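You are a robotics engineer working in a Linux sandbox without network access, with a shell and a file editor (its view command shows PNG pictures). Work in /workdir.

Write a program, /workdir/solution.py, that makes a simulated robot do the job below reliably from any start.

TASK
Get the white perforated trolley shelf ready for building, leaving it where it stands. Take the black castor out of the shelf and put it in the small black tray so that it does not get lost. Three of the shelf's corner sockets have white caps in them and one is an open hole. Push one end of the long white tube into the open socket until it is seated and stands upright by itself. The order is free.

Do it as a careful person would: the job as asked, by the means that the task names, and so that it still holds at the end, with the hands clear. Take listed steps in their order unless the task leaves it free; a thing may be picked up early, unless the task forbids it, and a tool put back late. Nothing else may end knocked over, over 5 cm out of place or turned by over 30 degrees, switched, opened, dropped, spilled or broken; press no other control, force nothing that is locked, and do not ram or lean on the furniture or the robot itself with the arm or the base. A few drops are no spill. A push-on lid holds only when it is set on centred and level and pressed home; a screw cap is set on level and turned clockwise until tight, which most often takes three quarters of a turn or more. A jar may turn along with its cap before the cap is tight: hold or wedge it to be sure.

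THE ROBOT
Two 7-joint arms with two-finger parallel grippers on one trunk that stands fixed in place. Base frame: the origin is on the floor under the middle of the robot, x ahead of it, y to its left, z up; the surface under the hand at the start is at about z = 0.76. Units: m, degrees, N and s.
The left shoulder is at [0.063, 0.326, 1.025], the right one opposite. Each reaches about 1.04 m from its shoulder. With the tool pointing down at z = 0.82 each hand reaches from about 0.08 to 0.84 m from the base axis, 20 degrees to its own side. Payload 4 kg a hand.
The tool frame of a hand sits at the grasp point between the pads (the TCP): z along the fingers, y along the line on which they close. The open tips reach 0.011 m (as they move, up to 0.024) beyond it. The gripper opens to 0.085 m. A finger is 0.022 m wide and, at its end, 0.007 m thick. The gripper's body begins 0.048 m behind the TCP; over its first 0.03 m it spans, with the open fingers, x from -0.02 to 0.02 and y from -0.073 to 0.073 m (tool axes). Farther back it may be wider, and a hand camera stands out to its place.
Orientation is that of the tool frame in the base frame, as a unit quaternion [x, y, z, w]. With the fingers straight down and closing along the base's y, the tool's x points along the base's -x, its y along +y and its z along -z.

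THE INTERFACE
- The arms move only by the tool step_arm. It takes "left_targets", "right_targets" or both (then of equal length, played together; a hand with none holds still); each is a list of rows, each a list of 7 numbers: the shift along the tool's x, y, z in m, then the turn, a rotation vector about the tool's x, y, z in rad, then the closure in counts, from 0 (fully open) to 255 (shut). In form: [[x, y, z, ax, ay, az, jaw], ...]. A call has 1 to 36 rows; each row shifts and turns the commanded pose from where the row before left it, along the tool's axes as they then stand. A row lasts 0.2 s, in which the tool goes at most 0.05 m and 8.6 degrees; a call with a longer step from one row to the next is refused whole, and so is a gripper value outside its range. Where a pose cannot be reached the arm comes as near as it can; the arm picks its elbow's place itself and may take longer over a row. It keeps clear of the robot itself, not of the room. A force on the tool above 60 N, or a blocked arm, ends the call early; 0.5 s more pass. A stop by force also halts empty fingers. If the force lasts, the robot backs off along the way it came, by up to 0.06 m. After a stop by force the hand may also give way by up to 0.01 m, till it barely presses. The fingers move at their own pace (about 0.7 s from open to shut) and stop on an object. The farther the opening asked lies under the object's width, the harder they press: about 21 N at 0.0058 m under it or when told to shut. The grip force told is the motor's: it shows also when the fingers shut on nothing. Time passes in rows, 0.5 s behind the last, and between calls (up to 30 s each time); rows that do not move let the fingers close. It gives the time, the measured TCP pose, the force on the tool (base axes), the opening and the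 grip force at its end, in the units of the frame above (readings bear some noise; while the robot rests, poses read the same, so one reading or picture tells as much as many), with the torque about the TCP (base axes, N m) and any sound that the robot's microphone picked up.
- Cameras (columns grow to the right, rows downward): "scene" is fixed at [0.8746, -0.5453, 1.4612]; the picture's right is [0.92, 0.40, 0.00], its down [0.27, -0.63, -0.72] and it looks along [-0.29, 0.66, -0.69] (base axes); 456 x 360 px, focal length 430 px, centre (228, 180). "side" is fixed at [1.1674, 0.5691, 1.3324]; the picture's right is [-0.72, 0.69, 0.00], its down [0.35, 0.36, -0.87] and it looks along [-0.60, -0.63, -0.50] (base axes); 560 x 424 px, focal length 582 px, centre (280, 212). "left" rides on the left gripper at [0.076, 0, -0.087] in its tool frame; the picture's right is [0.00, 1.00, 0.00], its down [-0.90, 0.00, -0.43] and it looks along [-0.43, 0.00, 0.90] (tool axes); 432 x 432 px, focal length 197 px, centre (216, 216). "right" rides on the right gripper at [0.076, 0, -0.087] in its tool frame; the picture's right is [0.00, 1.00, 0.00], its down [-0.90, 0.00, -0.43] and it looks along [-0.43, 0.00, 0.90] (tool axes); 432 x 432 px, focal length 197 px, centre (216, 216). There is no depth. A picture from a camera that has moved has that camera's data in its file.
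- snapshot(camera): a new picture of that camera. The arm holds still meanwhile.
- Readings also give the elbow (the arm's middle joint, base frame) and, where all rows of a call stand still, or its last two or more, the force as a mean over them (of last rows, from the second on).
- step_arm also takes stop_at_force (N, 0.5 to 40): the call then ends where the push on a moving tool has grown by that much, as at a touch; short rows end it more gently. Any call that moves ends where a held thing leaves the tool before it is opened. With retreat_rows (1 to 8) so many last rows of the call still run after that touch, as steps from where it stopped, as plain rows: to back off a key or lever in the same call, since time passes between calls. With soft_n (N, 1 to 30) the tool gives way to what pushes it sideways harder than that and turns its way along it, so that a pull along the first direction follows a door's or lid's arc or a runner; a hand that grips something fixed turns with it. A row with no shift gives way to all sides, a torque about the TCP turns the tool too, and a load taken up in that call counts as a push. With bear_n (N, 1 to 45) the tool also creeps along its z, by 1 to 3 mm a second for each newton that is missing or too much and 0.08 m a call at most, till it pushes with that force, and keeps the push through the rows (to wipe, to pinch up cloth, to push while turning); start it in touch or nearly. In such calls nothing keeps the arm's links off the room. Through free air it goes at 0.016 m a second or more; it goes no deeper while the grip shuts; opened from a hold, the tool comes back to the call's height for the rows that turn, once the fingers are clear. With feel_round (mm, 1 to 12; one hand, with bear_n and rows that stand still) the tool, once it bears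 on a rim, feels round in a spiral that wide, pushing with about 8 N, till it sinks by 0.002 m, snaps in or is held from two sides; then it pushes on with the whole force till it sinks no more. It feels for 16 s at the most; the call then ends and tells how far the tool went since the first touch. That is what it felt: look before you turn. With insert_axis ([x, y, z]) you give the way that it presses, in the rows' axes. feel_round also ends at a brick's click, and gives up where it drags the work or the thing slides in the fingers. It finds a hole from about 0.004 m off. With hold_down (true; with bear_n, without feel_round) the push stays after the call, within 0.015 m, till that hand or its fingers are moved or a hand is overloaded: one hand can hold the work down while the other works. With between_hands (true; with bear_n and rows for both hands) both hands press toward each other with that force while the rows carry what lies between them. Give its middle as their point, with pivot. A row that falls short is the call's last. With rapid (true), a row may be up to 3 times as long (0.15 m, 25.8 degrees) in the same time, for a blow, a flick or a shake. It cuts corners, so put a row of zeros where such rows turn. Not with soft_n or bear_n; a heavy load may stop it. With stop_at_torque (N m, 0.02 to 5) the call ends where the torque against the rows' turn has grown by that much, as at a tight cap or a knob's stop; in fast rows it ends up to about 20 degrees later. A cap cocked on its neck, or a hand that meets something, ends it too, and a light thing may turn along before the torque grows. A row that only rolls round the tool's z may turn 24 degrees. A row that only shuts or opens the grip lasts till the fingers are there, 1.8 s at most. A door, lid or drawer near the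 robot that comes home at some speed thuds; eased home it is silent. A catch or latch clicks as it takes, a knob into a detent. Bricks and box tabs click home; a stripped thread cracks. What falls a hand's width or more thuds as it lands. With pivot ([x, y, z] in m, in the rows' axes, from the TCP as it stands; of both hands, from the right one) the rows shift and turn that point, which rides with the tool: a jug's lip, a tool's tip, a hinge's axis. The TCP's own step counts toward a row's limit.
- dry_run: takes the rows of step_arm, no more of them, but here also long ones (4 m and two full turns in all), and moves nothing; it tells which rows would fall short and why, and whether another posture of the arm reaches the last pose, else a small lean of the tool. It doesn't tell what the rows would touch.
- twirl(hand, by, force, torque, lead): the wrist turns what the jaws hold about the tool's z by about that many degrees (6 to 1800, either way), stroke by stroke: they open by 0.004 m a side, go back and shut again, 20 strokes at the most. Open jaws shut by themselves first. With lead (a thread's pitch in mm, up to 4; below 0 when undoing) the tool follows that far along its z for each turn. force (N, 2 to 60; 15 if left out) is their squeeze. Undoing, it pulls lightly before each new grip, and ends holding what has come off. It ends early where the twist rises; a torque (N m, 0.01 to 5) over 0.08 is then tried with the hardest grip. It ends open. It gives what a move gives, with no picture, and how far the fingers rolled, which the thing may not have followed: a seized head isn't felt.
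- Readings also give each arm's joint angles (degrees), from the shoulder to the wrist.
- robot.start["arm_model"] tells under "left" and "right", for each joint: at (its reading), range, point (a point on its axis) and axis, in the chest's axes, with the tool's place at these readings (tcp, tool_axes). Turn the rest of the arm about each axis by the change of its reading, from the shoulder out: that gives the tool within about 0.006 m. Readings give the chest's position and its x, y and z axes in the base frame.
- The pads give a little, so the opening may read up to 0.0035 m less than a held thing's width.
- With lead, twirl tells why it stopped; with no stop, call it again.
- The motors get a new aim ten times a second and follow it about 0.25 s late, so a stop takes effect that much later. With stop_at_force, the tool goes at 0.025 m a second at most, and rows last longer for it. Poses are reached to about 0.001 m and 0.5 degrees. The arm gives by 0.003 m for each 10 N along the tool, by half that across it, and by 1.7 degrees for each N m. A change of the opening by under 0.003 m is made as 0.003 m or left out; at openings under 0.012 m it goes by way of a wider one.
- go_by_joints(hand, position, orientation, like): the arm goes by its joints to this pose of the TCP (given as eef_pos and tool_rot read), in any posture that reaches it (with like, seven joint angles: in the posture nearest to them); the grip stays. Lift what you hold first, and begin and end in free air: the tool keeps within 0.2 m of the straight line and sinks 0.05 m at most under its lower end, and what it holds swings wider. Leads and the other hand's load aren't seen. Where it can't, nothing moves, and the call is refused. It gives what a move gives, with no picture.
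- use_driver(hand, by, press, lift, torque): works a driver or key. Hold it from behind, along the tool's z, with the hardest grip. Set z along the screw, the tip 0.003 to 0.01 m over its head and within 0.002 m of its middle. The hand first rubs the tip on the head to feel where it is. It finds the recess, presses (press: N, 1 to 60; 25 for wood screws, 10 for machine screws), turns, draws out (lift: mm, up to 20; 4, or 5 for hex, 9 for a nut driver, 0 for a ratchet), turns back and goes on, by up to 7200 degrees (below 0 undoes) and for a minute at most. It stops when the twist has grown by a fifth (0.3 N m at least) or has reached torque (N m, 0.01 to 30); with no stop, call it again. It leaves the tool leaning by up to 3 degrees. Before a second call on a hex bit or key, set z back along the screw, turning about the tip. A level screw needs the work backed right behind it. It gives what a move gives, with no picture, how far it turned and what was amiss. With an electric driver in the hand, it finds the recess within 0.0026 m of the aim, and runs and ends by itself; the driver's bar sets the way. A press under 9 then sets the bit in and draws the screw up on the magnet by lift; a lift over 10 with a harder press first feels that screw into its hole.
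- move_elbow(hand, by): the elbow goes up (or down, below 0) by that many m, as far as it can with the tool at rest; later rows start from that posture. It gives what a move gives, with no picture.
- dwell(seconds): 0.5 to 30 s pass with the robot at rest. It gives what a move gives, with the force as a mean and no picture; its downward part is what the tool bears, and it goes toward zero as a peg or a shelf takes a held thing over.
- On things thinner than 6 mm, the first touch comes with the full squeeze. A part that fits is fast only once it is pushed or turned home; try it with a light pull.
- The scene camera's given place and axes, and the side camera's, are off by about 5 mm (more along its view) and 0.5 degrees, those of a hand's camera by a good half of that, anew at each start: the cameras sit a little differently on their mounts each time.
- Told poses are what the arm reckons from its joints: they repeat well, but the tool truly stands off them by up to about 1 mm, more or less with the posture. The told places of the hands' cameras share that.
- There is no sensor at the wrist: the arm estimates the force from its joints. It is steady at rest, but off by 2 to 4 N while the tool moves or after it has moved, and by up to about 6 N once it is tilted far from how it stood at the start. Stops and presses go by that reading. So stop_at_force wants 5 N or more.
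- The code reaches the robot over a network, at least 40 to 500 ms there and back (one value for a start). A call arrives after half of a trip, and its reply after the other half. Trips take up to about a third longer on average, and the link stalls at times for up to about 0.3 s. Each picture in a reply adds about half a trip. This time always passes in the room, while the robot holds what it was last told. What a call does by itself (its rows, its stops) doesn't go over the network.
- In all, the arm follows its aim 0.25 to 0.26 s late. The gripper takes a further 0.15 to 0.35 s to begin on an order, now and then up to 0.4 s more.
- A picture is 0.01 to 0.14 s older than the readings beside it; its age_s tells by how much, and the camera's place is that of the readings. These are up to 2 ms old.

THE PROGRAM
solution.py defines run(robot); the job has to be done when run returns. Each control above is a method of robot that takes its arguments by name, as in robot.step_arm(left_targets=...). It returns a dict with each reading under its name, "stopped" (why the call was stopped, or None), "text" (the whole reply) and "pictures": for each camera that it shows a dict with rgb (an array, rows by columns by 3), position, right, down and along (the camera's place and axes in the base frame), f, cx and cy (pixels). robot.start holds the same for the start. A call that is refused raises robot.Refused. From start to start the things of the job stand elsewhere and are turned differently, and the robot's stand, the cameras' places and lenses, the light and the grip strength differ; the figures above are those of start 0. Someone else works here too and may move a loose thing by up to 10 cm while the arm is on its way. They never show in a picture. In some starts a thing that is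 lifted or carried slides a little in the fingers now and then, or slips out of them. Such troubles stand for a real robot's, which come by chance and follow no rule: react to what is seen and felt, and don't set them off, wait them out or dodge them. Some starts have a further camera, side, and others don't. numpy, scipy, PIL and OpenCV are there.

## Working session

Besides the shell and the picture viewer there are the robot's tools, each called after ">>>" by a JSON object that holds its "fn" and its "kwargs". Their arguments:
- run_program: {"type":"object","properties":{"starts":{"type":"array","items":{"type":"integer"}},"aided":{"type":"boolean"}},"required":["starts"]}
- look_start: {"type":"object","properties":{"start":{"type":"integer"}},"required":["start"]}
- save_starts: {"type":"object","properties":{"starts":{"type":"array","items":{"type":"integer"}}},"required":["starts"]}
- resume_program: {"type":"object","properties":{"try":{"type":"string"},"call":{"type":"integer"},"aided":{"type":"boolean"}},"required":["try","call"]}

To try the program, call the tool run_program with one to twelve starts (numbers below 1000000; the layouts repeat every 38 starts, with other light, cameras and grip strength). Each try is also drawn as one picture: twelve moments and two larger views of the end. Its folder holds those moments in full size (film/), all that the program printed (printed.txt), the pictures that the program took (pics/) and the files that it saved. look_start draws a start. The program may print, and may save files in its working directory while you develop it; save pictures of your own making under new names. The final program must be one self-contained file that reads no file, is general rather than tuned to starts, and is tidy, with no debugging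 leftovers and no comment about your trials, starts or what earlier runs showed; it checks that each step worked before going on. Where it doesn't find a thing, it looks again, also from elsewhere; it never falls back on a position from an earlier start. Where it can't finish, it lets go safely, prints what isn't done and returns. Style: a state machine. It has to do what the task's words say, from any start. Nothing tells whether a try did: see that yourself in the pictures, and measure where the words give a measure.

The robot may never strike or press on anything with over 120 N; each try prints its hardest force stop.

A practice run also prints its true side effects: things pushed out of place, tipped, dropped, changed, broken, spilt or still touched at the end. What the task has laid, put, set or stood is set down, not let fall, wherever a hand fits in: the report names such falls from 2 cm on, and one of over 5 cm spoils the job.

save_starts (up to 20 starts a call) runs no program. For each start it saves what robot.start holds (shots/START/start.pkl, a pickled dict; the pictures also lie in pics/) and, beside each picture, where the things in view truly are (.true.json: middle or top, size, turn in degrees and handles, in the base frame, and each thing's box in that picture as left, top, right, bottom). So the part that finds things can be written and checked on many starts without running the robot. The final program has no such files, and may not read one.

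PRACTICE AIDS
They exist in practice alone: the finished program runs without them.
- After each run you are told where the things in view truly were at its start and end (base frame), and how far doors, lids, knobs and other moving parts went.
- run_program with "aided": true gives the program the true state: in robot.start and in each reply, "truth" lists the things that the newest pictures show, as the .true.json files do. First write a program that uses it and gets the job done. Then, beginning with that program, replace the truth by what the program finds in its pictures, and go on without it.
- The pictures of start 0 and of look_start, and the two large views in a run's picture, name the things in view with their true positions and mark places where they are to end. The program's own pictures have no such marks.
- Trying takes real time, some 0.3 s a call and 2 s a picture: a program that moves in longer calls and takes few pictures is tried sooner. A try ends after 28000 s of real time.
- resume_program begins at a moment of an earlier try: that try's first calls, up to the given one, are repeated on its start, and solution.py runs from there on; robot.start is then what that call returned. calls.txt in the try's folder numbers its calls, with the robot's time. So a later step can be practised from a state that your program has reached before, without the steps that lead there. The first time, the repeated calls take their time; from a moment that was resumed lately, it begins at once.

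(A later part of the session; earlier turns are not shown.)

```bash
cd /workdir && cat dev/vision.py
```

```text
"""Put the castor in the small tray and stand the tube in the shelf's open socket.

Things are found with the hand cameras and looked at again from close by before
each grip and each placing. The tube is steered over the socket by two cameras
at right angles: that of the hand that holds it and that of the other hand.
Units are m, degrees and N; places are in the base frame.
"""
import collections
import enum
import itertools
from dataclasses import dataclass, replace

import cv2
import numpy as np
from scipy import ndimage
from scipy.spatial.transform import Rotation

# ----------------------------------------------------------------------------
# Sizes of the things
# ----------------------------------------------------------------------------
TABLE_Z = 0.76
WORK_CENTRE = np.array([0.72, 0.0, 0.0])  # the part of the table that is searched
WORK_HALF = 0.52

RIM_Z = TABLE_Z + 0.034                   # top of the shelf's walls and sockets
SHELF_HALF = np.array([0.148, 0.0875])    # middle of the rim, along and across
SHELF_FLOOR = 0.004                       # over the table
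SOCKET_HALF = np.array([0.140, 0.079])
SOCKET_RADIUS = 0.007
SOCKET_DEPTH = 0.016
TUBE_RADIUS = 0.006
TUBE_LENGTH = 0.245
TRAY_HALF = 0.046
TRAY_MID_Z = TABLE_Z + 0.012
WHEEL_Z = TABLE_Z + 0.019                 # the castor's axle when it lies in the shelf or the tray
WHEEL_RADIUS = 0.014
WHEEL_WIDTH = 0.022
STEM_RADIUS = 0.005
STEM_ENDS = (0.012, 0.035)                # from the axle, along the stem
STEM_OFFSET = 0.009                       # by which the stem passes the axle

UP = np.array([0.0, 0.0, 1.0])
CORNERS = np.array([(-1, -1), (-1, 1), (1, -1), (1, 1)])


def unit(v):
    return v / np.linalg.norm(v)


def heading(degrees):
    a = np.radians(degrees)
    return np.array([np.cos(a), np.sin(a), 0.0])


def azimuth(v):
    return float(np.degrees(np.arctan2(v[1], v[0])))


def wrap(degrees):
    return (degrees + 180.0) % 360.0 - 180.0


def angle(a, b):
    return float(np.degrees(np.arctan2(np.linalg.norm(np.cross(a, b)), a @ b)))


def at_height(point, z):
    return np.array([point[0], point[1], z])


def apart(a, b):
    """Distance between two points as seen from above."""
    return float(np.hypot(a[0] - b[0], a[1] - b[1]))


def span(half, step):
    n = int(round(half / step))
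    return np.arange(-n, n + 1) * step


# ----------------------------------------------------------------------------
# Pictures
# ----------------------------------------------------------------------------
class View:
    """A hand camera's picture as log brightness; what the hands cover is NaN."""

    def __init__(self, picture, fingertip, hidden=()):
        self.origin = np.asarray(picture["position"], float)
        self.axes = np.array([picture["right"], picture["down"], picture["along"]], float)
        self.f = picture["f"]
        self.centre = np.array([picture["cx"], picture["cy"]]) - 0.5
        grey = np.asarray(picture["rgb"], np.float32).mean(axis=2)
        self.tone = np.log(grey + 8.0)
        covered = np.zeros(grey.shape, np.uint8)
        covered[int(self.project(fingertip)[0][1]):] = 1
        for point, radius in hidden:
            pixel, depth = self.project(point)
            if depth > radius:
                cv2.circle(covered, tuple(int(c) for c in pixel), int(self.f * radius / depth), 1, -1)
        self.tone[covered > 0] = np.nan

    def project(self, points):
        local = (np.asarray(points) - self.origin) @ self.axes.T
        depth = np.maximum(local[..., 2:], 1e-3)
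        return self.centre + self.f * local[..., :2] / depth, local[..., 2]

    def sample(self, points):
        pixels, _ = self.project(points)
        values = ndimage.map_coordinates(self.tone, [pixels[..., 1].ravel(), pixels[..., 0].ravel()],
                                         order=1, cval=np.nan)
        return values.reshape(pixels.shape[:-1])

    def slide_to(self, points, z):
        """The points at height z that lie on the same lines of sight."""
        rays = points - self.origin
        return self.origin + rays * (z - self.origin[2]) / rays[..., 2:]


class Plan:
    """A view redrawn on a level square: rows run along x, columns along y."""

    def __init__(self, view, centre, z, half, step):
        self.view = view
        self.step = step
        self.centre = at_height(centre, z)
        ticks = span(half, step)
        self.points = self.centre + np.stack(np.meshgrid(ticks, ticks, [0.0], indexing="ij"), -1)[:, :, 0]
        self.tone = view.sample(self.points)
        self.seen = np.isfinite(self.tone)

    def turned(self, image, yaw):
        """The image with its rows running along the heading yaw."""
        middle = (image.shape[0] - 1) / 2
        warp = cv2.getRotationMatrix2D((middle, middle), -yaw, 1.0)
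        return cv2.warpAffine(image, warp, image.shape, borderValue=np.nan)

    def place(self, index, yaw=0.0):
        along, across = (np.array(index) - (self.tone.shape[0] - 1) / 2) * self.step
        return self.centre + along * heading(yaw) + across * heading(yaw + 90)

    def within(self, radius):
        return np.linalg.norm(self.points - self.centre, axis=-1) <= radius

    def darkness(self):
        """How much darker than the light table or shelf it is; 0 where it is not seen."""
        light = np.percentile(self.tone[self.seen], 80) if self.seen.any() else 0.0
        return np.nan_to_num(light - self.tone)

    def outline(self, *parts):
        """What convex parts cover in the view, each given by points on it."""
        mask = np.zeros(self.tone.shape, np.uint8)
        for part in parts:
            pixels = (self.view.slide_to(part, self.centre[2]) - self.points[0, 0])[:, 1::-1] / self.step
            cv2.fillConvexPoly(mask, cv2.convexHull(np.round(16 * pixels).astype(np.int32)), 1, shift=4)
        return mask > 0

    def dark_spots(self, size):
        """How much darker than their surroundings the spots up to this size are."""
        tone = cv2.GaussianBlur(np.nan_to_num(self.tone), (0, 0), 1.0)
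        return cv2.morphologyEx(tone, cv2.MORPH_BLACKHAT, disc(size / self.step)) * self.seen


def disc(pixels):
    return cv2.getStructuringElement(cv2.MORPH_ELLIPSE, (int(round(pixels)) | 1,) * 2)


def morphed(mask, operation, pixels):
    return cv2.morphologyEx(mask.astype(np.uint8), operation, disc(pixels)) > 0


def shifted(image, by, axis):
    """image[i + by] along an axis."""
    return np.roll(image, -int(round(by)), axis)


def box_mean(image, rows, columns):
    size = (int(round(columns)) | 1, int(round(rows)) | 1)
    return cv2.blur(np.nan_to_num(image).astype(np.float32), size, borderType=cv2.BORDER_CONSTANT)


def smooth_along(image, pixels, axis):
    """Running mean along one axis; NaN wherever it takes in something unseen."""
    size = (pixels, 1) if axis == 0 else (1, pixels)
    mean = box_mean(image, *size)
    mean[box_mean(~np.isfinite(image), *size) > 1e-3] = np.nan
    return mean


def peak(score):
    return np.unravel_index(np.argmax(score), score.shape)


def best(candidates, least=-np.inf):
    """The candidate with the highest score, if that is high enough."""
    return max((c for c in candidates if c.score >= least), key=lambda c: c.score, default=None)


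# ----------------------------------------------------------------------------
# The shelf and its open socket
# ----------------------------------------------------------------------------
@dataclass
class Box:
    centre: np.ndarray
    yaw: float
    score: float = 0.0

    def rectangle(self, half):
        return [self.centre + a * heading(self.yaw) + b * heading(self.yaw + 90) for a, b in half * CORNERS]

    def outside(self, points):
        """How far points lie outside the rim, as seen from above; below 0 inside it."""
        axes = np.array([heading(self.yaw), heading(self.yaw + 90)])
        return (np.abs((points - self.centre) @ axes.T) - self.HALF).max(axis=-1)


@dataclass
class Shelf(Box):
    socket: np.ndarray = None

    HALF = SHELF_HALF
    TOP = RIM_Z


def shelf_score(plan, holes, yaw):
    """For each place, how clearly a light rim runs round it, with a hole in one corner."""
    long, short = SHELF_HALF / plan.step
    image = plan.turned(plan.tone, yaw)
    sides = []
    for axis, offset, size in ((1, short, (1.8 * long, 1)), (0, long, (1, 1.8 * short))):
        streaks = smooth_along(image, 15, 1 - axis)
        line = 2 * streaks - shifted(streaks, 2, axis) - shifted(streaks, -2, axis)
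        line = ndimage.maximum_filter1d(box_mean(np.tanh(line / 0.2), *size), 3, axis)
        sides += [shifted(line, offset, axis), shifted(line, -offset, axis)]
    holes = np.nan_to_num(plan.turned(holes, yaw))
    hole = np.maximum.reduce([shifted(shifted(holes, a, 0), b, 1) for a, b in SOCKET_HALF * CORNERS / plan.step])
    score = (sum(sides) / 4 + np.minimum.reduce(sides)) / 2 + 0.3 * hole
    return cv2.blur(cv2.dilate(score, disc(5)), (3, 3))


def find_shelf(views):
    """The shelf on which the views agree, with the one socket that is open."""
    plans = [Plan(view, WORK_CENTRE, RIM_Z, WORK_HALF, 0.002) for view in views]
    holes = [cv2.dilate(np.tanh(plan.dark_spots(0.018) / 0.5), disc(5)) for plan in plans]

    def fit(yaw):
        score = np.mean([shelf_score(plan, spots, yaw) for plan, spots in zip(plans, holes)], axis=0)
        index = peak(score)
        return Shelf(plans[0].place(index, yaw), yaw, float(score[index]))

    rough = best(map(fit, np.arange(0.0, 180.0, 2.0)))
    shelf = best(map(fit, rough.yaw + span(1.5, 0.5)), least=0.7)
    if shelf is None:
        return None

    def darkness(corner):
        patches = [Plan(view, corner, RIM_Z, 0.03, 0.002) for view in views]
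        return max(patch.dark_spots(0.018)[patch.within(0.009)].max() for patch in patches)

    corners = shelf.rectangle(SOCKET_HALF)
    dark = [darkness(corner) for corner in corners]
    shelf.socket = corners[int(np.argmax(dark))]
    return shelf if max(dark) > max(0.35, 1.5 * sorted(dark)[-2]) else None


def find_hole(view, guess, reach):
    """The middle of an open socket's mouth within reach of guess."""
    plan = Plan(view, guess, RIM_Z, reach + 0.010, 0.00025)
    slopes = np.gradient(cv2.GaussianBlur(plan.tone, (0, 0), 1.5))
    directions = [heading(degrees) for degrees in range(0, 360, 10)]
    score = np.zeros(plan.tone.shape)
    for outward in directions:
        rise = np.nan_to_num(np.tanh((slopes[0] * outward[0] + slopes[1] * outward[1]) / 0.05))
        offset = outward * (SOCKET_RADIUS - 0.0003) / plan.step
        score += shifted(shifted(rise, offset[0], 0), offset[1], 1) / len(directions)
    score[~plan.within(reach)] = -1.0
    index = peak(cv2.GaussianBlur(score, (0, 0), 1.0))
    return plan.place(index) if score[index] > 0.55 else None


# ----------------------------------------------------------------------------
# The black things: tray and castor
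# ----------------------------------------------------------------------------
class Tray(Box):
    HALF = TRAY_HALF
    TOP = TABLE_Z + 0.024
    SHADES = (0.85, 1.15)    # where black may begin: the tray's floor can gleam, and shadows can be deep


@dataclass
class Castor:
    wheel: np.ndarray
    stem: float     # heading along the stem, away from the wheel
    side: int       # 0 on its tread; on its side 1 or -1, as the stem passes left or right of the axle
    score: float = 0.0

    def on_stem(self, distance):
        aside = self.side * heading(self.stem + 90) if self.side else -UP
        return self.wheel + distance * heading(self.stem) + STEM_OFFSET * aside

    def parts(self):
        axle = WHEEL_WIDTH / 2 * (UP if self.side else heading(self.stem + 90))
        return (cylinder(self.wheel - axle, self.wheel + axle, WHEEL_RADIUS),
                cylinder(*map(self.on_stem, STEM_ENDS), STEM_RADIUS))


def cylinder(start, end, radius):
    """Points round both ends of a cylinder."""
    across = np.linalg.svd([end - start])[2][1:]
    turns = np.linspace(0, 2 * np.pi, 16, endpoint=False)
    circle = radius * np.column_stack([np.cos(turns), np.sin(turns)]) @ across
    return np.vstack([start + circle, end + circle])


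def tray_masks(view, tray, shade):
    """Round a tray: what is in sight, what of that is black, and how far each place is outside its outline."""
    plan = Plan(view, tray.centre, TRAY_MID_Z, 0.12, 0.002)
    outline = plan.outline(np.array([at_height(corner, z) for corner in tray.rectangle(TRAY_HALF - 0.002)
                                     for z in (TABLE_Z, tray.TOP)]))
    outside = (ndimage.distance_transform_edt(~outline) - ndimage.distance_transform_edt(outline)) * plan.step
    black = ndimage.binary_fill_holes(morphed(plan.darkness() > shade, cv2.MORPH_CLOSE, 5) | ~plan.seen)
    return plan.seen, black & plan.seen, outside


def tray_match(view, tray, shade):
    """How well the black fills a tray's outline, from 0 to 1."""
    _, black, outside = tray_masks(view, tray, shade)
    black &= outside < 0.012
    return float((black & (outside < 0)).sum() / (black | (outside < 0)).sum())


def tray_is_there(view, tray):
    """Whether the part of the tray that shows past the fingers lies where it should."""
    for shade in Tray.SHADES:
        seen, black, outside = tray_masks(view, tray, shade)
        inner = seen & (outside < -0.006)
        labels, _ = ndimage.label(black)
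        blob = np.isin(labels, labels[inner & black])
        if (blob & inner).sum() > 0.3 * inner.sum() and (outside[blob] > 0.014).mean() < 0.1:
            return True
    return False


def find_tray(views):
    """The tray: a black blob, wholly in sight, with the outline of a flat square box."""
    trays = []
    for view, shade in itertools.product(views, Tray.SHADES):
        plan = Plan(view, WORK_CENTRE, TRAY_MID_Z, WORK_HALF, 0.002)
        black = ndimage.binary_fill_holes(morphed(plan.darkness() > shade, cv2.MORPH_CLOSE, 5))
        labels, count = ndimage.label(morphed(black, cv2.MORPH_OPEN, 0.045 / plan.step))
        for blob in (labels == number + 1 for number in range(count)):
            if 0.006 < blob.sum() * plan.step ** 2 < 0.018 and plan.seen[morphed(blob, cv2.MORPH_DILATE, 5)].all():
                for yaw in np.arange(0.0, 90.0, 7.5):
                    tray = Tray(plan.points[blob].mean(axis=0), yaw)
                    trays.append(replace(tray, score=tray_match(view, tray, shade)))
    return best(trays, least=0.75)


def tray_is_filled(view, tray):
    """Whether something breaks up the tray's smooth floor."""
    plan = Plan(view, tray.centre, TRAY_MID_Z, 0.05, 0.001)
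    return plan.dark_spots(0.015)[plan.within(0.024)].mean() > 0.06


def blackness(plan):
    """From 0 for light things and light shadows to 1 for black things."""
    return np.clip((plan.darkness() - 0.6) / 0.7, 0.0, 1.0).astype(np.float32)


def fit_castor(view, place):
    """The lie of the castor whose outline best fits the black at a place."""
    plan, frame = (Plan(view, place, WHEEL_Z, half, 0.001) for half in (0.085, 0.065))
    black = blackness(plan)

    def fit(castor):
        wheel, stem = (frame.outline(part) for part in castor.parts())
        stem &= ~wheel
        border = morphed(wheel | stem, cv2.MORPH_DILATE, 11) & ~(wheel | stem)
        weights = 0.6 * wheel / wheel.sum() + 0.4 * stem / max(stem.sum(), 120) - border / border.sum()
        score = cv2.matchTemplate(black, weights.astype(np.float32), cv2.TM_CCORR)
        index = peak(score)
        wheel = plan.place(np.array(index) + len(weights) // 2)
        return replace(castor, wheel=wheel, score=float(score[index]))

    rough = [best(fit(Castor(plan.centre, stem, side)) for stem in np.arange(0.0, 360.0, 15.0)) for side in (0, 1, -1)]
    return best(fit(Castor(plan.centre, castor.stem + turn, castor.side)) for castor in rough for turn in span(9, 3))


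def find_castor(views, tray, near, radius, least):
    """The castor outside the tray and within a radius of a place, if its outline fits well enough."""
    castors = []
    for view in views:
        plan = Plan(view, near, WHEEL_Z, radius + 0.05, 0.002)
        black = blackness(plan)
        lumps = box_mean(black, 11, 11) - box_mean(black, 35, 35)
        lumps *= plan.within(radius) & (tray.outside(plan.points) > 0)
        for _ in range(5):
            place = plan.place(peak(lumps))
            if lumps.max() > 0.25:
                castors.append(fit_castor(view, place))
            lumps[np.linalg.norm(plan.points - place, axis=-1) < 0.025] = 0.0
    return best((castor for castor in castors if tray.outside(castor.wheel) > 0.008), least)


def search_castor(views, shelf, tray):
    """By the shelf or the tray a poorer fit will do than farther off, among other dark things."""
    places = ((shelf.centre, 0.26, 0.58), (tray.centre, 0.13, 0.58), (WORK_CENTRE, 0.45, 0.7))
    return next(filter(None, (find_castor(views, tray, *place) for place in places)), None)


# ----------------------------------------------------------------------------
# The tube
# ----------------------------------------------------------------------------
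@dataclass
class Line:
    point: np.ndarray
    axis: np.ndarray
    score: float = 0.0

    def at(self, distance):
        return self.point + distance * self.axis


def find_tube(views, shelf, around=WORK_CENTRE, half=WORK_HALF):
    """A lying tube, by its middle: a light bar of known length, alike on both sides."""
    return best((find_bar(view, shelf, around, half) for view in views), least=0.4)


def locate_tube(views, shelf, expected):
    """The tube in space, from a view on either side of where it is expected."""
    bars = [find_tube([view], shelf, expected.point, 0.25) for view in views]
    if any(bar is None or abs(bar.axis @ expected.axis) < 0.94 for bar in bars):
        return None
    normals = [sight_normal(view, trace_tube(view, bar, (-0.1, 0.1), (0.004, 0.004)))
               for view, bar in zip(views, bars)]
    axis = unit(np.cross(*normals))
    axis *= np.sign(axis @ expected.axis)
    offsets = [normal @ view.origin for normal, view in zip(normals, views)]
    middle = expected.point
    for _ in range(2):
        level = np.mean([view.slide_to(bar.point, middle[2]) for view, bar in zip(views, bars)], axis=0)
        middle = np.linalg.solve([*normals, axis], [*offsets, axis @ level])
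    tube = Line(middle, axis)
    ends = [find_tube_end(view, tube, TUBE_LENGTH / 2 - 0.025, TUBE_LENGTH / 2 + 0.025) for view in views]
    if None not in ends and np.ptp(ends) < 0.008:
        tube.point = tube.at(np.mean(ends) - TUBE_LENGTH / 2)
    heights = [tube.at(end * TUBE_LENGTH / 2)[2] - TABLE_Z - TUBE_RADIUS for end in (-1, 1)]
    if max(np.abs(heights)) < 0.012:
        return Line(at_height(tube.point, TABLE_Z + TUBE_RADIUS), heading(azimuth(axis)))
    return tube if -0.015 < min(heights) < 0.05 and max(heights) < 0.12 else None


def find_bar(view, shelf, around, half):
    plan = Plan(view, around, TABLE_Z + TUBE_RADIUS, half, 0.002)
    length = TUBE_LENGTH / plan.step
    walls = np.any([np.abs(shelf.outside(view.slide_to(plan.points, z))) < 0.007
                    for z in np.linspace(TABLE_Z, RIM_Z, 3)], axis=0).astype(np.float32)

    def fit(yaw):
        image = smooth_along(plan.turned(plan.tone, yaw), 7, 0)
        middle = smooth_along(image, 3, 1)
        left, right = (np.minimum(shifted(image, 3 * s, 1), shifted(image, 4 * s, 1)) for s in (-1, 1))
        bar = np.clip(np.tanh((middle - np.maximum(left, right)) / 0.08), -0.2, 1.0)
        beyond = box_mean(np.nan_to_num(np.maximum(bar, 0), nan=0.5), 15, 1)
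        beyond = shifted(beyond, length / 2 + 14, 0) + shifted(beyond, -length / 2 - 14, 0)
        unlike = np.abs(box_mean(np.clip(shifted(middle, 12, 1) - shifted(middle, -12, 1), -0.4, 0.4), length, 1))
        score = box_mean(bar * (1 - plan.turned(walls, yaw)), length, 1) - 0.3 * beyond - unlike
        index = peak(score)
        return Line(plan.place(index, yaw), heading(yaw), float(score[index]))

    rough = best(map(fit, np.arange(0.0, 180.0, 1.5)))
    return best(map(fit, azimuth(rough.axis) + span(1.0, 0.5)))


class Strip:
    """A view redrawn on a band that lies along a line and faces the camera."""

    STEP_ALONG = 0.001
    STEP_ACROSS = 0.00025

    def __init__(self, view, line, first, last, half):
        self.normal = sight_normal(view, line)
        self.along = np.arange(first, last, self.STEP_ALONG)
        self.across = span(half, self.STEP_ACROSS)
        grey = np.exp(view.sample(line.at(self.along[:, None, None]) + self.across[:, None] * self.normal))
        self.grey = grey / np.median(grey[np.isfinite(grey)]) if np.isfinite(grey).any() else grey

    def edge_pairs(self):
        """How clearly two edges show a tube's width apart, round each place."""
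        streaks = smooth_along(self.grey, 5, 0)
        slope = np.nan_to_num(np.abs(shifted(streaks, 2, 1) - shifted(streaks, -2, 1)))
        slope[:, :2] = slope[:, -2:] = 0.0
        edges = np.sqrt(np.minimum(slope, 0.25) / 0.25)
        radius = TUBE_RADIUS / self.STEP_ACROSS
        left, right = shifted(edges, radius, 1), shifted(edges, -radius, 1)
        return (left + right) / 4 + np.minimum(left, right) / 2


def sight_normal(view, line):
    """The normal of the plane through a camera and a line."""
    return unit(np.cross(line.axis, line.point - view.origin))


def trace_tube(view, line, stretch, slack):
    """Fit the tube's two edges over a stretch of a line, whose ends may each be off by a slack.

    The line that is returned keeps the given one's distance from the camera.
    """
    first, last = stretch
    for slack, step in ((slack, 0.0005), ((0.0015, 0.0015), 0.000125)):
        strip = Strip(view, line, first, last, max(slack) + TUBE_RADIUS + 0.002)
        share = np.linspace(0, 1, len(strip.along))
        starts, ends = np.meshgrid(span(slack[0], step), span(slack[1], step), indexing="ij")
        columns = (starts[..., None] * (1 - share) + ends[..., None] * share - strip.across[0]) / strip.STEP_ACROSS
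        rows = np.broadcast_to(np.arange(len(share)), columns.shape)
        score = ndimage.map_coordinates(strip.edge_pairs(), [rows, columns], order=1).mean(axis=-1)
        index = peak(score)
        start = line.at(first) + starts[index] * strip.normal
        axis = unit(line.at(last) + ends[index] * strip.normal - start)
        line = Line(start - first * axis, axis, float(score[index]))
    return line


def find_tube_end(view, line, nearest, farthest):
    """How far along a traced line the tube ends."""
    strip = Strip(view, line, nearest - 0.02, farthest + 0.02, 0.012)
    sides = ndimage.uniform_filter1d(strip.edge_pairs()[:, np.abs(strip.across) < 0.0006].max(axis=1), 15)
    core = np.nan_to_num(strip.grey[:, np.abs(strip.across) < 0.0035].mean(axis=1), nan=1.0)
    cut = np.sqrt(np.minimum(np.abs(np.roll(core, 1) - np.roll(core, -1)), 0.25) / 0.25)
    score = np.roll(sides, 10) - np.roll(sides, -10) + 0.7 * (cut - np.roll(ndimage.uniform_filter1d(cut, 15), 11))
    score[(strip.along < nearest) | (strip.along > farthest)] = -1.0
    index = int(np.argmax(score))
    sight = unit(line.at(strip.along[index]) - view.origin) @ line.axis
    bulge = 0.9 * TUBE_RADIUS * abs(sight) / np.sqrt(1 - sight ** 2)
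    return strip.along[index] - bulge if score[index] > 0.4 else None
```

```bash
cd /workdir && cat dev/mkstage.py dev/stage_body.py dev/debug.py dev/build.py dev/edit.py dev/data.py dev/brief.py; ls runs | tail -30
```

```text
import pickle, numpy as np, subprocess
def build(scenes):
    t={}
    for n,s in scenes.items():
        st=pickle.load(open(f'/workdir/shots/{n}/start.pkl','rb'))
        t[tuple(float(x) for x in list(st['left_eef_pos'])+list(st['right_eef_pos']))]=s
    assert len(t)==len(scenes)
    open('/workdir/dev/stage.py','w').write(open('/workdir/dev/stage_body.py').read()+f'\nSCENES = {t!r}\n')
    subprocess.run(['python','/workdir/dev/build.py','debug','stage'],check=True)
    print(list(scenes))


# ---- development only: staged mishaps
class Proxy:
    def __init__(self, robot, drop):
        self.r = robot; self.drop = drop; self.count = 0
    def __getattr__(self, n): return getattr(self.r, n)
    def step_arm(self, **k):
        key = 'left_targets' if 'left_targets' in k else 'right_targets'
        rows = k[key]
        if self.drop and LOG['state'] == self.drop[0] and rows[0][6] == 255 and np.abs(np.array(rows)[:, :6]).sum() > 0:
            self.count += 1
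            if self.count == self.drop[1]:
                share, kind = self.drop[2:4]; self.drop = None
                cut = max(1, int((len(rows) - 2) * share))
                self.r.step_arm(**{key: rows[:cut] + [[0] * 6 + [255]]})
                w = LOG['job'].plan.arm.width
                jaw = int(round((1 - (w + 0.012) / FULLY_OPEN) * 255))
                self.r.step_arm(**{key: [[0] * 6 + [jaw]] * 4})
                if kind == 'up': self.r.step_arm(**{key: [[0, 0, -0.02, 0, 0, 0, jaw]] * 2 + [[0] * 6 + [jaw]] * 2})
                reply = dict(self.r.step_arm(**{key: [[0] * 6 + [255]] * 3}))
                reply['stopped'] = 'staged slip'
                print('STAGED slip at', np.round(reply[key[:-8] + '_eef_pos'], 3), reply[key[:-8] + '_grip_width'])
                return reply
        return self.r.step_arm(**k)
def corrupt(state, what, by, visit=1):
    f = getattr(Job, state); n = [0]
    def g(self):
        n[0] += 1
        if n[0] == visit:
            d = np.array([by[0], by[1], 0.0]); print('STAGED', state, what, by)
            if what == 'tray': self.tray.centre = self.tray.centre + d
            if what == 'castor': self.castor.wheel = self.castor.wheel + d
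            if what == 'tube': self.plan.tube.point = self.plan.tube.point + d
            if what == 'along': self.plan.tube.point = self.plan.tube.at(by[0])
            if what == 'socket': self.shelf.socket = self.shelf.socket + d; self.shelf.centre = self.shelf.centre + d
            if what == 'rim': self.rim_touch = self.rim_touch + d
        return f(self)
    setattr(Job, state, g)
def run(robot):
    key = tuple(np.round(robot.start['left_eef_pos'], 3)) + tuple(np.round(robot.start['right_eef_pos'], 3))
    key = min(SCENES, key=lambda k: np.abs(np.array(k) - key).sum())
    drop = None
    for s in SCENES[key]:
        if s[0] == 'drop': drop = s[1:]
        elif s[0] == 'skip': pass
        else: corrupt(*s)
    job = Job(Proxy(robot, drop))
    if ('skip', 'castor') in SCENES[key]: job.castor_stowed = True
    if ('skip', 'tube') in SCENES[key]: job.picks['tube'] = 99
    try: job.run()
    finally: pickle.dump(LOG['views'], open('log.pkl', 'wb'))


# ---- development logging only (appended by build.py -d)
import pickle, time
np.set_printoptions(precision=4, suppress=True, linewidth=170)
LOG = dict(views=[], state='', job=None)
def _wrap(name):
    f = globals()[name]
    def g(*a, **k):
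        r = f(*a, **k)
        LOG['views'].append(dict(note=(LOG['state'], name, repr(r))))
        if name in ('find_shelf', 'find_tray', 'find_castor', 'find_tube'): open('detail.txt', 'a').write(f'   {name} {r}\n')
        else: open('detail.txt', 'a').write(f'     {name} {r}\n')
        return r
    globals()[name] = g
for _n in ('find_shelf', 'find_tray', 'find_castor', 'find_tube', 'find_hole', 'trace_tube', 'find_tube_end', 'tray_is_there', 'tray_is_filled', 'locate_tube'): _wrap(_n)
def _state(name):
    f = getattr(Job, name)
    def g(self):
        LOG['state'] = name; LOG['job'] = self
        p = self.plan
        open('detail.txt', 'a').write(f'{name} t={LOG.get("t")} ' + (str({k: (v.side if k == "arm" else v) for k, v in vars(p).items()}) + (' clear %.4f' % self.clearance(p) if name.endswith('castor') else '') if p and name.startswith(('take', 'locate')) else '') + '\n')
        return f(self)
    setattr(Job, name, g)
for _s in State:
    if _s is not State.DONE: _state(_s.name.lower())
_read = Arm.read
def _rd(self, r):
    LOG['t'] = r.get('time_s')
    if r is not self.robot.start:
        open('detail.txt', 'a').write(f'       {self.side[0]} {np.array(r[self.side+"_eef_pos"])} F{np.round(r[self.side+"_wrist_force"],1)} w{r[self.side+"_grip_width"]} g{r[self.side+"_finger_force"]} {(r["stopped"] or "")[:150]} {r.get("sound") or r.get("sounds") or ""}\n')
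    _read(self, r)
Arm.read = _rd
_vi = View.__init__
def _view(self, picture, fingertip, hidden=()):
    LOG['views'].append(dict(state=LOG['state'], pic=picture, tip=fingertip, hidden=hidden))
    _vi(self, picture, fingertip, hidden)
View.__init__ = _view
def run(robot):
    try: Job(robot).run()
    finally: pickle.dump(LOG['views'], open('log.pkl', 'wb'))
import sys
parts=['vision','job']+sys.argv[1:]
open('/workdir/solution.py','w').write(''.join(open(f'/workdir/dev/{p}.py').read() for p in parts))
def sub(path, *pairs):
    s=open(path).read()
    for a,b in pairs:
        if isinstance(a,tuple):
            i=s.index(a[0]); j=s.index(a[1],i); s=s[:i]+b+s[j:]
        else:
            assert s.count(a)==1,(s.count(a),a); s=s.replace(a,b)
    open(path,'w').write(s)
import pickle, glob, numpy as np, cv2, json, os
np.set_printoptions(precision=4, suppress=True, linewidth=160)
def runs(pat='runs/00[89]_*'):
    for d in sorted(glob.glob(pat)):
        try: yield d, pickle.load(open(d+'/views.pkl','rb'))
        except FileNotFoundError: pass
def truth(v,name):
    for t in v['truth'] or []:
        if t['name']==name or (name=='socket' and name in t['name']): return t
def mkview(v):
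    from vision import View, Rotation
    s=v['cam']; rd=v['read']; w=rd[s+'_grip_width']
    tip=np.array(rd[s+'_eef_pos'])+Rotation.from_quat(rd[s+'_tool_rot']).as_matrix()@[0.013,0,0.024-0.013*(w/0.085)**2]
    return View(v['pic'],tip)
def sheet(ims,n,path,sc=1):
    ims=[cv2.resize(i,None,fx=sc,fy=sc,interpolation=cv2.INTER_CUBIC if sc>1 else cv2.INTER_AREA) for i in ims]
    ims=[np.dstack([i]*3) if i.ndim==2 else i for i in ims]
    H=max(i.shape[0] for i in ims); W=max(i.shape[1] for i in ims)
    o=np.zeros((H*((len(ims)+n-1)//n),W*n,3),np.uint8)
    for i,im in enumerate(ims): o[(i//n)*H:(i//n)*H+im.shape[0],(i%n)*W:(i%n)*W+im.shape[1]]=im
    cv2.imwrite(path,o[:,:,::-1])
def logviews(d,state):
    from vision import View
    return [View(v['pic'],v['tip'],v['hidden']) for v in pickle.load(open(d+'/log.pkl','rb')) if v.get('state')==state]
def notes(d,state,name):
    import vision; from numpy import array
    ns=dict(vars(vision),array=array)
    return [eval(v['note'][2],ns) for v in pickle.load(open(d+'/log.pkl','rb')) if 'note' in v and v['note'][:2]==(state,name)]
def layout(n):
    T={}
    for f in glob.glob(f'/workdir/shots/{n%38}/pics/*.true.json'):
        t=json.load(open(f)); t=t if isinstance(t,list) else t.get('things',t)
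        T.update({x['name']:x for x in t})
    s=np.array(T['shelf tray']['centre']) if 'shelf tray' in T else np.array(T['castor']['centre'])+[0,0.034,0]
    return dict(tray=np.array(T['make-up tray']['centre']),tray_yaw=T['make-up tray']['yaw'],shelf=s,wheel=np.array([s[0],s[1]-0.006,0.779]))
import sys,glob,re
for d in sorted(glob.glob(sys.argv[1])):
    print('==',d)
    for l in open(d+'/detail.txt'):
        if re.match(sys.argv[2] if len(sys.argv)>2 else r'(locate|take)_',l): print('  ',l.strip().replace('np.float64','').replace('array','')[:int(sys.argv[3]) if len(sys.argv)>3 else 170])
013_start12
013_start13
013_start14
013_start15
013_start16
013_start17
013_start18
013_start19
013_start20
013_start21
014_start10
014_start11
014_start12
014_start14
014_start15
014_start20
014_start21
014_start22
015_start0
015_start1
015_start14
015_start2
015_start22
015_start3
015_start4
015_start5
015_start6
015_start7
015_start8
015_start9
```

```bash
cd /workdir && for s in 3 6; do echo == $s; cat runs/015_start$s/printed.txt; done; tail -60 runs/015_start3/detail.txt | cut -c1-200 | sed 's/array//g; s/np.float64//g'
```

```text
== 3
STAGED slip at [0.657 0.193 0.93 ] 0.0
TURN_TUBE: the left hand has lost what it held
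TAKE_TUBE: the fingers met something above the tube
The tube is taken anew, at the right distance from its end.
TAKE_TUBE: the fingers met something above the tube
TAKE_TUBE: the fingers met something above the tube
TAKE_TUBE: the fingers met something above the tube
The tube is taken anew, at the right distance from its end.
TAKE_TUBE: the fingers met something above the tube
TAKE_TUBE: the fingers met something above the tube
SEAT_TUBE: the left hand has lost what it held
The castor is in the tray.
NOT DONE: the tube is not in the socket.
== 6
STAGED slip at [0.626 0.084 0.898] 0.0122
ALIGN_TUBE: the left hand did not get to its place: staged slip
RECOVER: the left hand has lost what it held
LOCATE_TUBE: the tube does not lie where it did
FIND_TUBE: the shelf with an open socket is not to be seen
FIND_TUBE: the shelf with an open socket is not to be seen
FIND_TUBE: the shelf with an open socket is not to be seen
LOCATE_TUBE: the tube does not lie where it did
FIND_TUBE: the shelf with an open socket is not to be seen
FIND_TUBE: the shelf with an open socket is not to be seen
The castor is in the tray.
NOT DONE: the tube is not in the socket.
       l [0.5902 0.0014 0.9253] F[ 1.1 -0.7  1.2] w0.0118 g25.6  
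       l [0.5692 0.0043 0.9284] F[-0.2  1.  -1. ] w0.0118 g25.9  
bring_tube t=424.6 
       l [0.5746 0.0819 0.929 ] F[-0.8 -0.2 -3. ] w0.0118 g25.8  
       r [0.5217 0.0035 0.824 ] F[-0.7  0.   0.2] w0.0851 g0.0  
align_tube t=432.4 
     find_hole [0.5922 0.068  0.794 ]
     find_hole [0.592  0.0675 0.794 ]
     trace_tube Line(point=([0.5893, 0.0685, 0.9237]), axis=([ 0.0006,  0.0076, -1.    ]), score=0.7004973888397217)
     trace_tube Line(point=([0.5943, 0.0613, 0.9233]), axis=([-0.1153,  0.1219, -0.9858]), score=0.9985977411270142)
     find_tube_end 0.09507870373593352
       l [0.571  0.0892 0.9011] F[0.5 0.4 0.7] w0.0118 g25.9  
     find_hole [0.594 0.066 0.794]
     find_hole [0.592  0.0675 0.794 ]
     trace_tube Line(point=([0.5861, 0.0752, 0.8994]), axis=([ 0.0061, -0.0053, -1.    ]), score=0.8712610006332397)
     trace_tube Line(point=([0.5915, 0.0686, 0.8995]), axis=([ 0.0052, -0.0091, -0.9999]), score=0.9593417048454285)
     find_tube_end 0.08953298451118057
       l [0.57   0.0875 0.9089] F[ 0.3  0.1 -1.8] w0.0118 g25.3  
     find_hole [0.594 0.067 0.794]
     find_hole [0.592  0.0675 0.794 ]
     trace_tube Line(point=([0.5851, 0.0736, 0.9072]), axis=([ 0.0076, -0.0068, -0.9999]), score=0.8706554174423218)
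     trace_tube Line(point=([0.5902, 0.0672, 0.9073]), axis=([ 0.0111, -0.0098, -0.9999]), score=0.9865254759788513)
     find_tube_end 0.08998221828940407
       l [0.5714 0.0896 0.9091] F[ 0.  -1.2 -0.2] w0.0118 g25.9  
     find_hole [0.5932 0.067  0.794 ]
     find_hole [0.592  0.0675 0.794 ]
     trace_tube Line(point=([0.5864, 0.0755, 0.9074]), axis=([ 0.0108, -0.0101, -0.9999]), score=0.8705782294273376)
     trace_tube Line(point=([0.592 , 0.0689, 0.9075]), axis=([ 0.0049, -0.0032, -1.    ]), score=0.9899614453315735)
     find_tube_end 0.09040527135864734
       l [0.5706 0.0883 0.9087] F[ 0.7  0.3 -1.4] w0.0118 g25.8  
     find_hole [0.5945 0.067  0.794 ]
     find_hole [0.592  0.0675 0.794 ]
     trace_tube Line(point=([0.5856, 0.0742, 0.907 ]), axis=([ 0.0044, -0.0036, -1.    ]), score=0.8751581907272339)
     trace_tube Line(point=([0.5911, 0.0676, 0.9071]), axis=([ 0.0085, -0.0059, -0.9999]), score=0.985041081905365)
     find_tube_end 0.08986882377899968
       l [0.5709 0.0895 0.9097] F[-0.3  0.6 -1.6] w0.0118 g25.0  
     find_hole [0.5935 0.0673 0.794 ]
     find_hole [0.592  0.0675 0.794 ]
     trace_tube Line(point=([0.5861, 0.0757, 0.908 ]), axis=([ 0.0043, -0.01  , -0.9999]), score=0.8707414269447327)
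     trace_tube Line(point=([0.5912, 0.0691, 0.9081]), axis=([ 0.0095, -0.008 , -0.9999]), score=0.9892736077308655)
     find_tube_end 0.09030249790160992
enter_socket t=444.7 
       l [0.5709 0.0896 0.898 ] F[-0.3  1.3  0.2] w0.0118 g25.3  
       l [0.571  0.0885 0.8797] F[0.1 0.8 0.6] w0.0118 g26.2  
seat_tube t=451.8 
       l [0.571  0.0885 0.8798] F[0.2 0.8 0.6] w0.0118 g25.3  
       l [0.5712 0.0887 0.8765] F[-0.5  1.1  3.4] w0.0118 g25.9  
       l [0.5714 0.0877 0.8748] F[-0.6  0.8  6.7] w0.0118 g26.0  
       l [0.5716 0.0881 0.8736] F[-0.4  0.1 11. ] w0.0118 g25.5  
       l [0.5717 0.088  0.8733] F[-1.6  1.1 16.4] w0.0118 g26.1  
       l [0.5716 0.088  0.8724] F[-3.6  1.4 21.7] w0.0118 g26.1  
       l [0.5716 0.0879 0.869 ] F[-2.3  1.5 22.8] w0.0118 g25.7  
       l [0.5715 0.0883 0.8656] F[-1.6  0.4 22.3] w0.0118 g26.0  
       l [0.57   0.0906 0.8477] F[ 0.7  0.3 -1.1] w0.0 g21.7 stopped in row 5 (left hand): the held thing left the tool; the commanded pose is now the measured one 
recover t=469.2 
       r [0.5218 0.0034 0.8242] F[-0.9  0.9  0.4] w0.0851 g0.1  
       r [0.5214 0.004  0.884 ] F[ 0.1  0.4 -0.5] w0.0851 g0.0  
       r [ 0.472  -0.0446  1.0002] F[-0.9  0.3  0.9] w0.0851 g0.0  
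       l [0.5154 0.1478 1.0001] F[-0.9  0.6 -1.6] w0.0 g20.6  
choose t=479.5 
```

```bash
cd /workdir && grep -n "align_tube" runs/015_start6/detail.txt | head; awk '/^align_tube/{f=1} f{print; n++} n>45{exit}' runs/015_start6/detail.txt | cut -c1-170 | sed 's/array//g; s/np.float64//g'; cat dev/s3.py
```

```text
33:align_tube t=78.3 
align_tube t=78.3 
     find_hole [0.6388 0.0738 0.794 ]
     find_hole [0.6395 0.0675 0.794 ]
     trace_tube Line(point=([0.6429, 0.0673, 0.9171]), axis=([ 0.012 ,  0.0038, -0.9999]), score=0.7555193901062012)
     trace_tube Line(point=([0.6425, 0.0651, 0.9171]), axis=([-0.023 ,  0.0238, -0.9995]), score=0.8284972310066223)
     find_tube_end 0.08578358076025511
       l [0.6259 0.0841 0.8977] F[ 1.  -0.8  1.5] w0.0122 g35.7 staged slip 
recover t=86.4 
       r [ 0.576  -0.0007  0.8244] F[-1.2 -1.1  1.4] w0.0851 g0.1  
       r [ 0.5757 -0.0007  0.8844] F[ 0.  -0.4  0.2] w0.0851 g0.1  
       r [ 0.5283 -0.0502  0.9999] F[-0.9  0.4  0.8] w0.0851 g0.0  
       l [0.6711 0.1912 0.9027] F[1.2 0.2 0.1] w0.0 g28.6 stopped in row 31 (left hand): the held thing left the tool; the commanded pose is now the measured one 
recover t=100.4 
       r [ 0.4794 -0.0994  1.0001] F[ 0.4 -0.4  1. ] w0.0851 g0.0  
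       l [0.6795 0.2003 1.0001] F[ 0.3 -0.1  0.2] w0.0 g29.5  
choose t=105.8 
find_tube t=105.8 
       l [0.6795 0.2004 0.9996] F[ 0.3 -0.1  0.2] w0.0851 g0.1  
       r [ 0.4607 -0.1823  1.0554] F[-0.6 -0.2  0.6] w0.0851 g0.0  
       l [0.4606 0.1218 1.0558] F[ 0.3  0.1 -0.9] w0.0851 g0.0  
   find_shelf None
       r [ 0.5857 -0.2424  1.0548] F[-1.5 -0.8 -0.3] w0.0851 g0.1  
       l [0.586  0.1626 1.0554] F[-0.6 -2.5 -0.5] w0.0851 g0.1  
   find_shelf None
       r [ 0.5056 -0.3621  1.0554] F[-2.1 -0.1  1.2] w0.0851 g0.1  
       l [0.5058 0.3221 1.0553] F[ 1.5 -2.   0.5] w0.0851 g0.1  
   find_shelf None
       r [ 0.3656 -0.1623  1.055 ] F[-0.7  0.1  1.1] w0.0851 g0.0  
       l [0.3659 0.1421 1.055 ] F[ 0.6 -0.4 -0.9] w0.0851 g0.1  
   find_shelf Shelf(centre=([ 0.6841, -0.0037,  0.794 ]), yaw=(76.5), score=0.7175852060317993, socket=([0.7936, 0.114 , 0.794 ]))
   find_tube Line(point=([ 0.4682, -0.1435,  0.766 ]), axis=([0.0262, 0.9997, 0.    ]), score=0.682865560054779)
       l [0.4061 0.3619 1.0559] F[-0.1  0.2 -0.5] w0.0851 g0.0  
locate_tube t=180.5 {'arm': 'right', 'tube': Line(point=([ 0.4682, -0.1435,  0.766 ]), axis=([0.0262, 0.9997, 0.    ]), score=0.0), 'approach': 71.0545273853074
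       r [ 0.534  -0.2988  0.9019] F[-0.6 -0.7  0.6] w0.0851 g0.1  
       r [ 0.3938 -0.296   0.901 ] F[-0.8  0.1  0.1] w0.0851 g0.0  
   find_tube Line(point=([ 0.4692, -0.1054,  0.766 ]), axis=([-0.0262,  0.9997,  0.    ]), score=0.5824193954467773)
   find_tube Line(point=([ 0.4622, -0.0676,  0.766 ]), axis=([-0.0262,  0.9997,  0.    ]), score=0.424922913312912)
     trace_tube Line(point=([ 0.4714, -0.1054,  0.7654]), axis=([ 0.0011,  1.    , -0.0067]), score=0.8374963998794556)
     trace_tube Line(point=([ 0.4638, -0.0676,  0.7665]), axis=([-0.0046,  1.    ,  0.0064]), score=0.6696078777313232)
     find_tube_end None
     find_tube_end None
     locate_tube None
recover t=188.3 
       r [ 0.3924 -0.3388  1.0005] F[-0.4 -1.3  0.2] w0.0851 g0.1  
       l [0.3616 0.3676 1.0554] F[1.9 0.6 0. ] w0.0851 g0.1  
choose t=194.9 
import sys; sys.path.insert(0,'dev')
from data import *
# usage: s3.py ncols scale rows run:state:index ...
n=int(sys.argv[1]); sc=float(sys.argv[2]); rows=int(sys.argv[3]); ims=[]
for a in sys.argv[4:]:
    r,st,ix=a.split(':'); d=sorted(glob.glob(f'runs/*_start{r}'))[-1] if '_' not in r else 'runs/'+r
    V=[v for v in pickle.load(open(d+'/log.pkl','rb')) if v.get('state')==st]
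    for i in (range(len(V)) if ix=='*' else map(int,ix.split(','))):
        im=V[i]['pic']['rgb'][:rows].copy(); cv2.putText(im,f'{r} {st} {i}',(5,20),0,0.6,(255,0,0),2); ims.append(im)
sheet(ims,n,'dev/g.png',sc)
```

```bash
cd /workdir && python dev/s3.py 4 0.9 330 3:locate_tube:0,1 3:take_tube:0,1 4:find_tube:2,3 4:locate_tube:2,3 && grep -A14 "^take_tube" runs/015_start3/detail.txt | cut -c1-150 | sed 's/array//g; s/np.float64//g' | sed -n 16,60p; ls runs/015_start4
```

```text
--
take_tube t=92.9 {'arm': 'left', 'tube': Line(point=([ 0.6759, -0.05  ,  0.766 ]), axis=([ 0.4087, -0.9127,  0.    ]), score=0.0), 'approach
       l [0.682  0.1097 0.902 ] F[-1.7 -1.3 -0.7] w0.0359 g0.1  
       l [ 0.6869 -0.0751  0.8217] F[ 0.7 -0.5  0. ] w0.0359 g0.1  
       l [ 0.6872 -0.0761  0.8192] F[ 1.  -0.1  1.6] w0.0359 g0.1 stopped in row 4 (left hand): the force on the tool changed by as much as was asked;
recover t=101.0 
       r [ 0.3615 -0.3681  1.0551] F[-0.1  1.1  2. ] w0.0851 g0.1  
       l [ 0.687  -0.0756  0.8184] F[0.8 0.5 0.5] w0.0422 g0.1  
       l [ 0.6873 -0.075   0.8785] F[-0.1 -0.2 -1.6] w0.0422 g0.2  
       l [ 0.6754 -0.0504  1.0001] F[ 0.3 -0.1 -0.4] w0.0422 g0.1  
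choose t=108.7 
find_tube t=108.7 
       l [ 0.6754 -0.0503  0.9998] F[ 0.   0.  -0.2] w0.0851 g0.1  
       r [ 0.5856 -0.242   1.0546] F[0.2 1.7 0.3] w0.0851 g0.0  
       l [0.5858 0.1621 1.0561] F[ 1.2 -0.7 -0.6] w0.0851 g0.0  
   find_shelf None
--
take_tube t=145.1 {'arm': 'left', 'tube': Line(point=([ 0.6847, -0.0683,  0.766 ]), axis=([ 0.4106, -0.9118,  0.    ]), score=0.0), 'approac
       l [0.6815 0.1127 0.9021] F[-0.1 -0.6 -0.3] w0.0363 g0.2  
       l [ 0.6959 -0.0929  0.8205] F[ 1.8  0.1 -0.5] w0.0363 g0.1  
       l [ 0.6962 -0.0928  0.7934] F[1.8 0.  0. ] w0.0363 g0.0  
       l [ 0.6962 -0.0925  0.7875] F[1.6 1.1 2.4] w0.0366 g0.2 stopped in row 11 (left hand): the force on the tool changed by as much as was asked; t
       l [ 0.6961 -0.0928  0.7883] F[1.4 0.4 0.6] w0.0363 g0.0  
       l [ 0.6962 -0.0928  0.7886] F[ 0.5 -0.6  0.8] w0.0118 g25.6  
     trace_tube Line(point=([ 0.695 , -0.0989,  0.7686]), axis=([ 0.4106, -0.9118,  0.    ]), score=0.7481594681739807)
     find_tube_end 0.06956166815883391
       l [ 0.6962 -0.0928  0.7875] F[ 1.1 -1.1  0. ] w0.0359 g0.0  
       l [ 0.6962 -0.0928  0.828 ] F[ 0.  -0.6 -1.1] w0.0359 g0.1  
take_tube t=163.8 {'arm': 'left', 'tube': Line(point=([ 0.6763, -0.0497,  0.766 ]), axis=([ 0.4106, -0.9118,  0.    ]), score=0.0), 'approac
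       l [ 0.6961 -0.0928  0.8278] F[ 0.1 -0.6 -1.1] w0.0359 g0.0  
       l [ 0.6873 -0.0748  0.8214] F[0.1 0.1 1.3] w0.0359 g0.0  
       l [ 0.6887 -0.0755  0.8191] F[ 0.2 -0.4  1.5] w0.0359 g0.0 stopped in row 5 (left hand): the force on the tool changed by as much as was asked;
recover t=168.4 
       r [ 0.3613 -0.3688  1.055 ] F[0.7 1.7 0.4] w0.0851 g0.1  
       l [ 0.6872 -0.075   0.8186] F[ 1.  -0.5  0.3] w0.0422 g0.0  
       l [ 0.687  -0.0745  0.8785] F[ 0.5  0.6 -0.3] w0.0422 g0.1  
       l [ 0.676  -0.0494  0.9999] F[0.3 0.  0.9] w0.0422 g0.0  
choose t=176.3 
find_tube t=176.3 
       l [ 0.676  -0.0494  0.9998] F[0.2 0.  0.6] w0.0851 g0.1  
       r [ 0.5065 -0.3623  1.055 ] F[-0.8  0.2 -0.3] w0.0851 g0.0  
       l [0.5057 0.3221 1.0556] F[ 1.5 -0.8  0.1] w0.0851 g0.0  
   find_shelf Shelf(centre=([ 0.668, -0.076,  0.794]), yaw=(90.0), score=0.8625544309616089, socket=([0.589, 0.064, 0.794]))
--
take_tube t=199.1 {'arm': 'left', 'tube': Line(point=([ 0.6742, -0.0525,  0.766 ]), axis=([ 0.392, -0.92 ,  0.   ]), score=0.0), 'approach':
calls.txt
detail.txt
film
film.png
log.pkl
pics
printed.txt
solution.py
```

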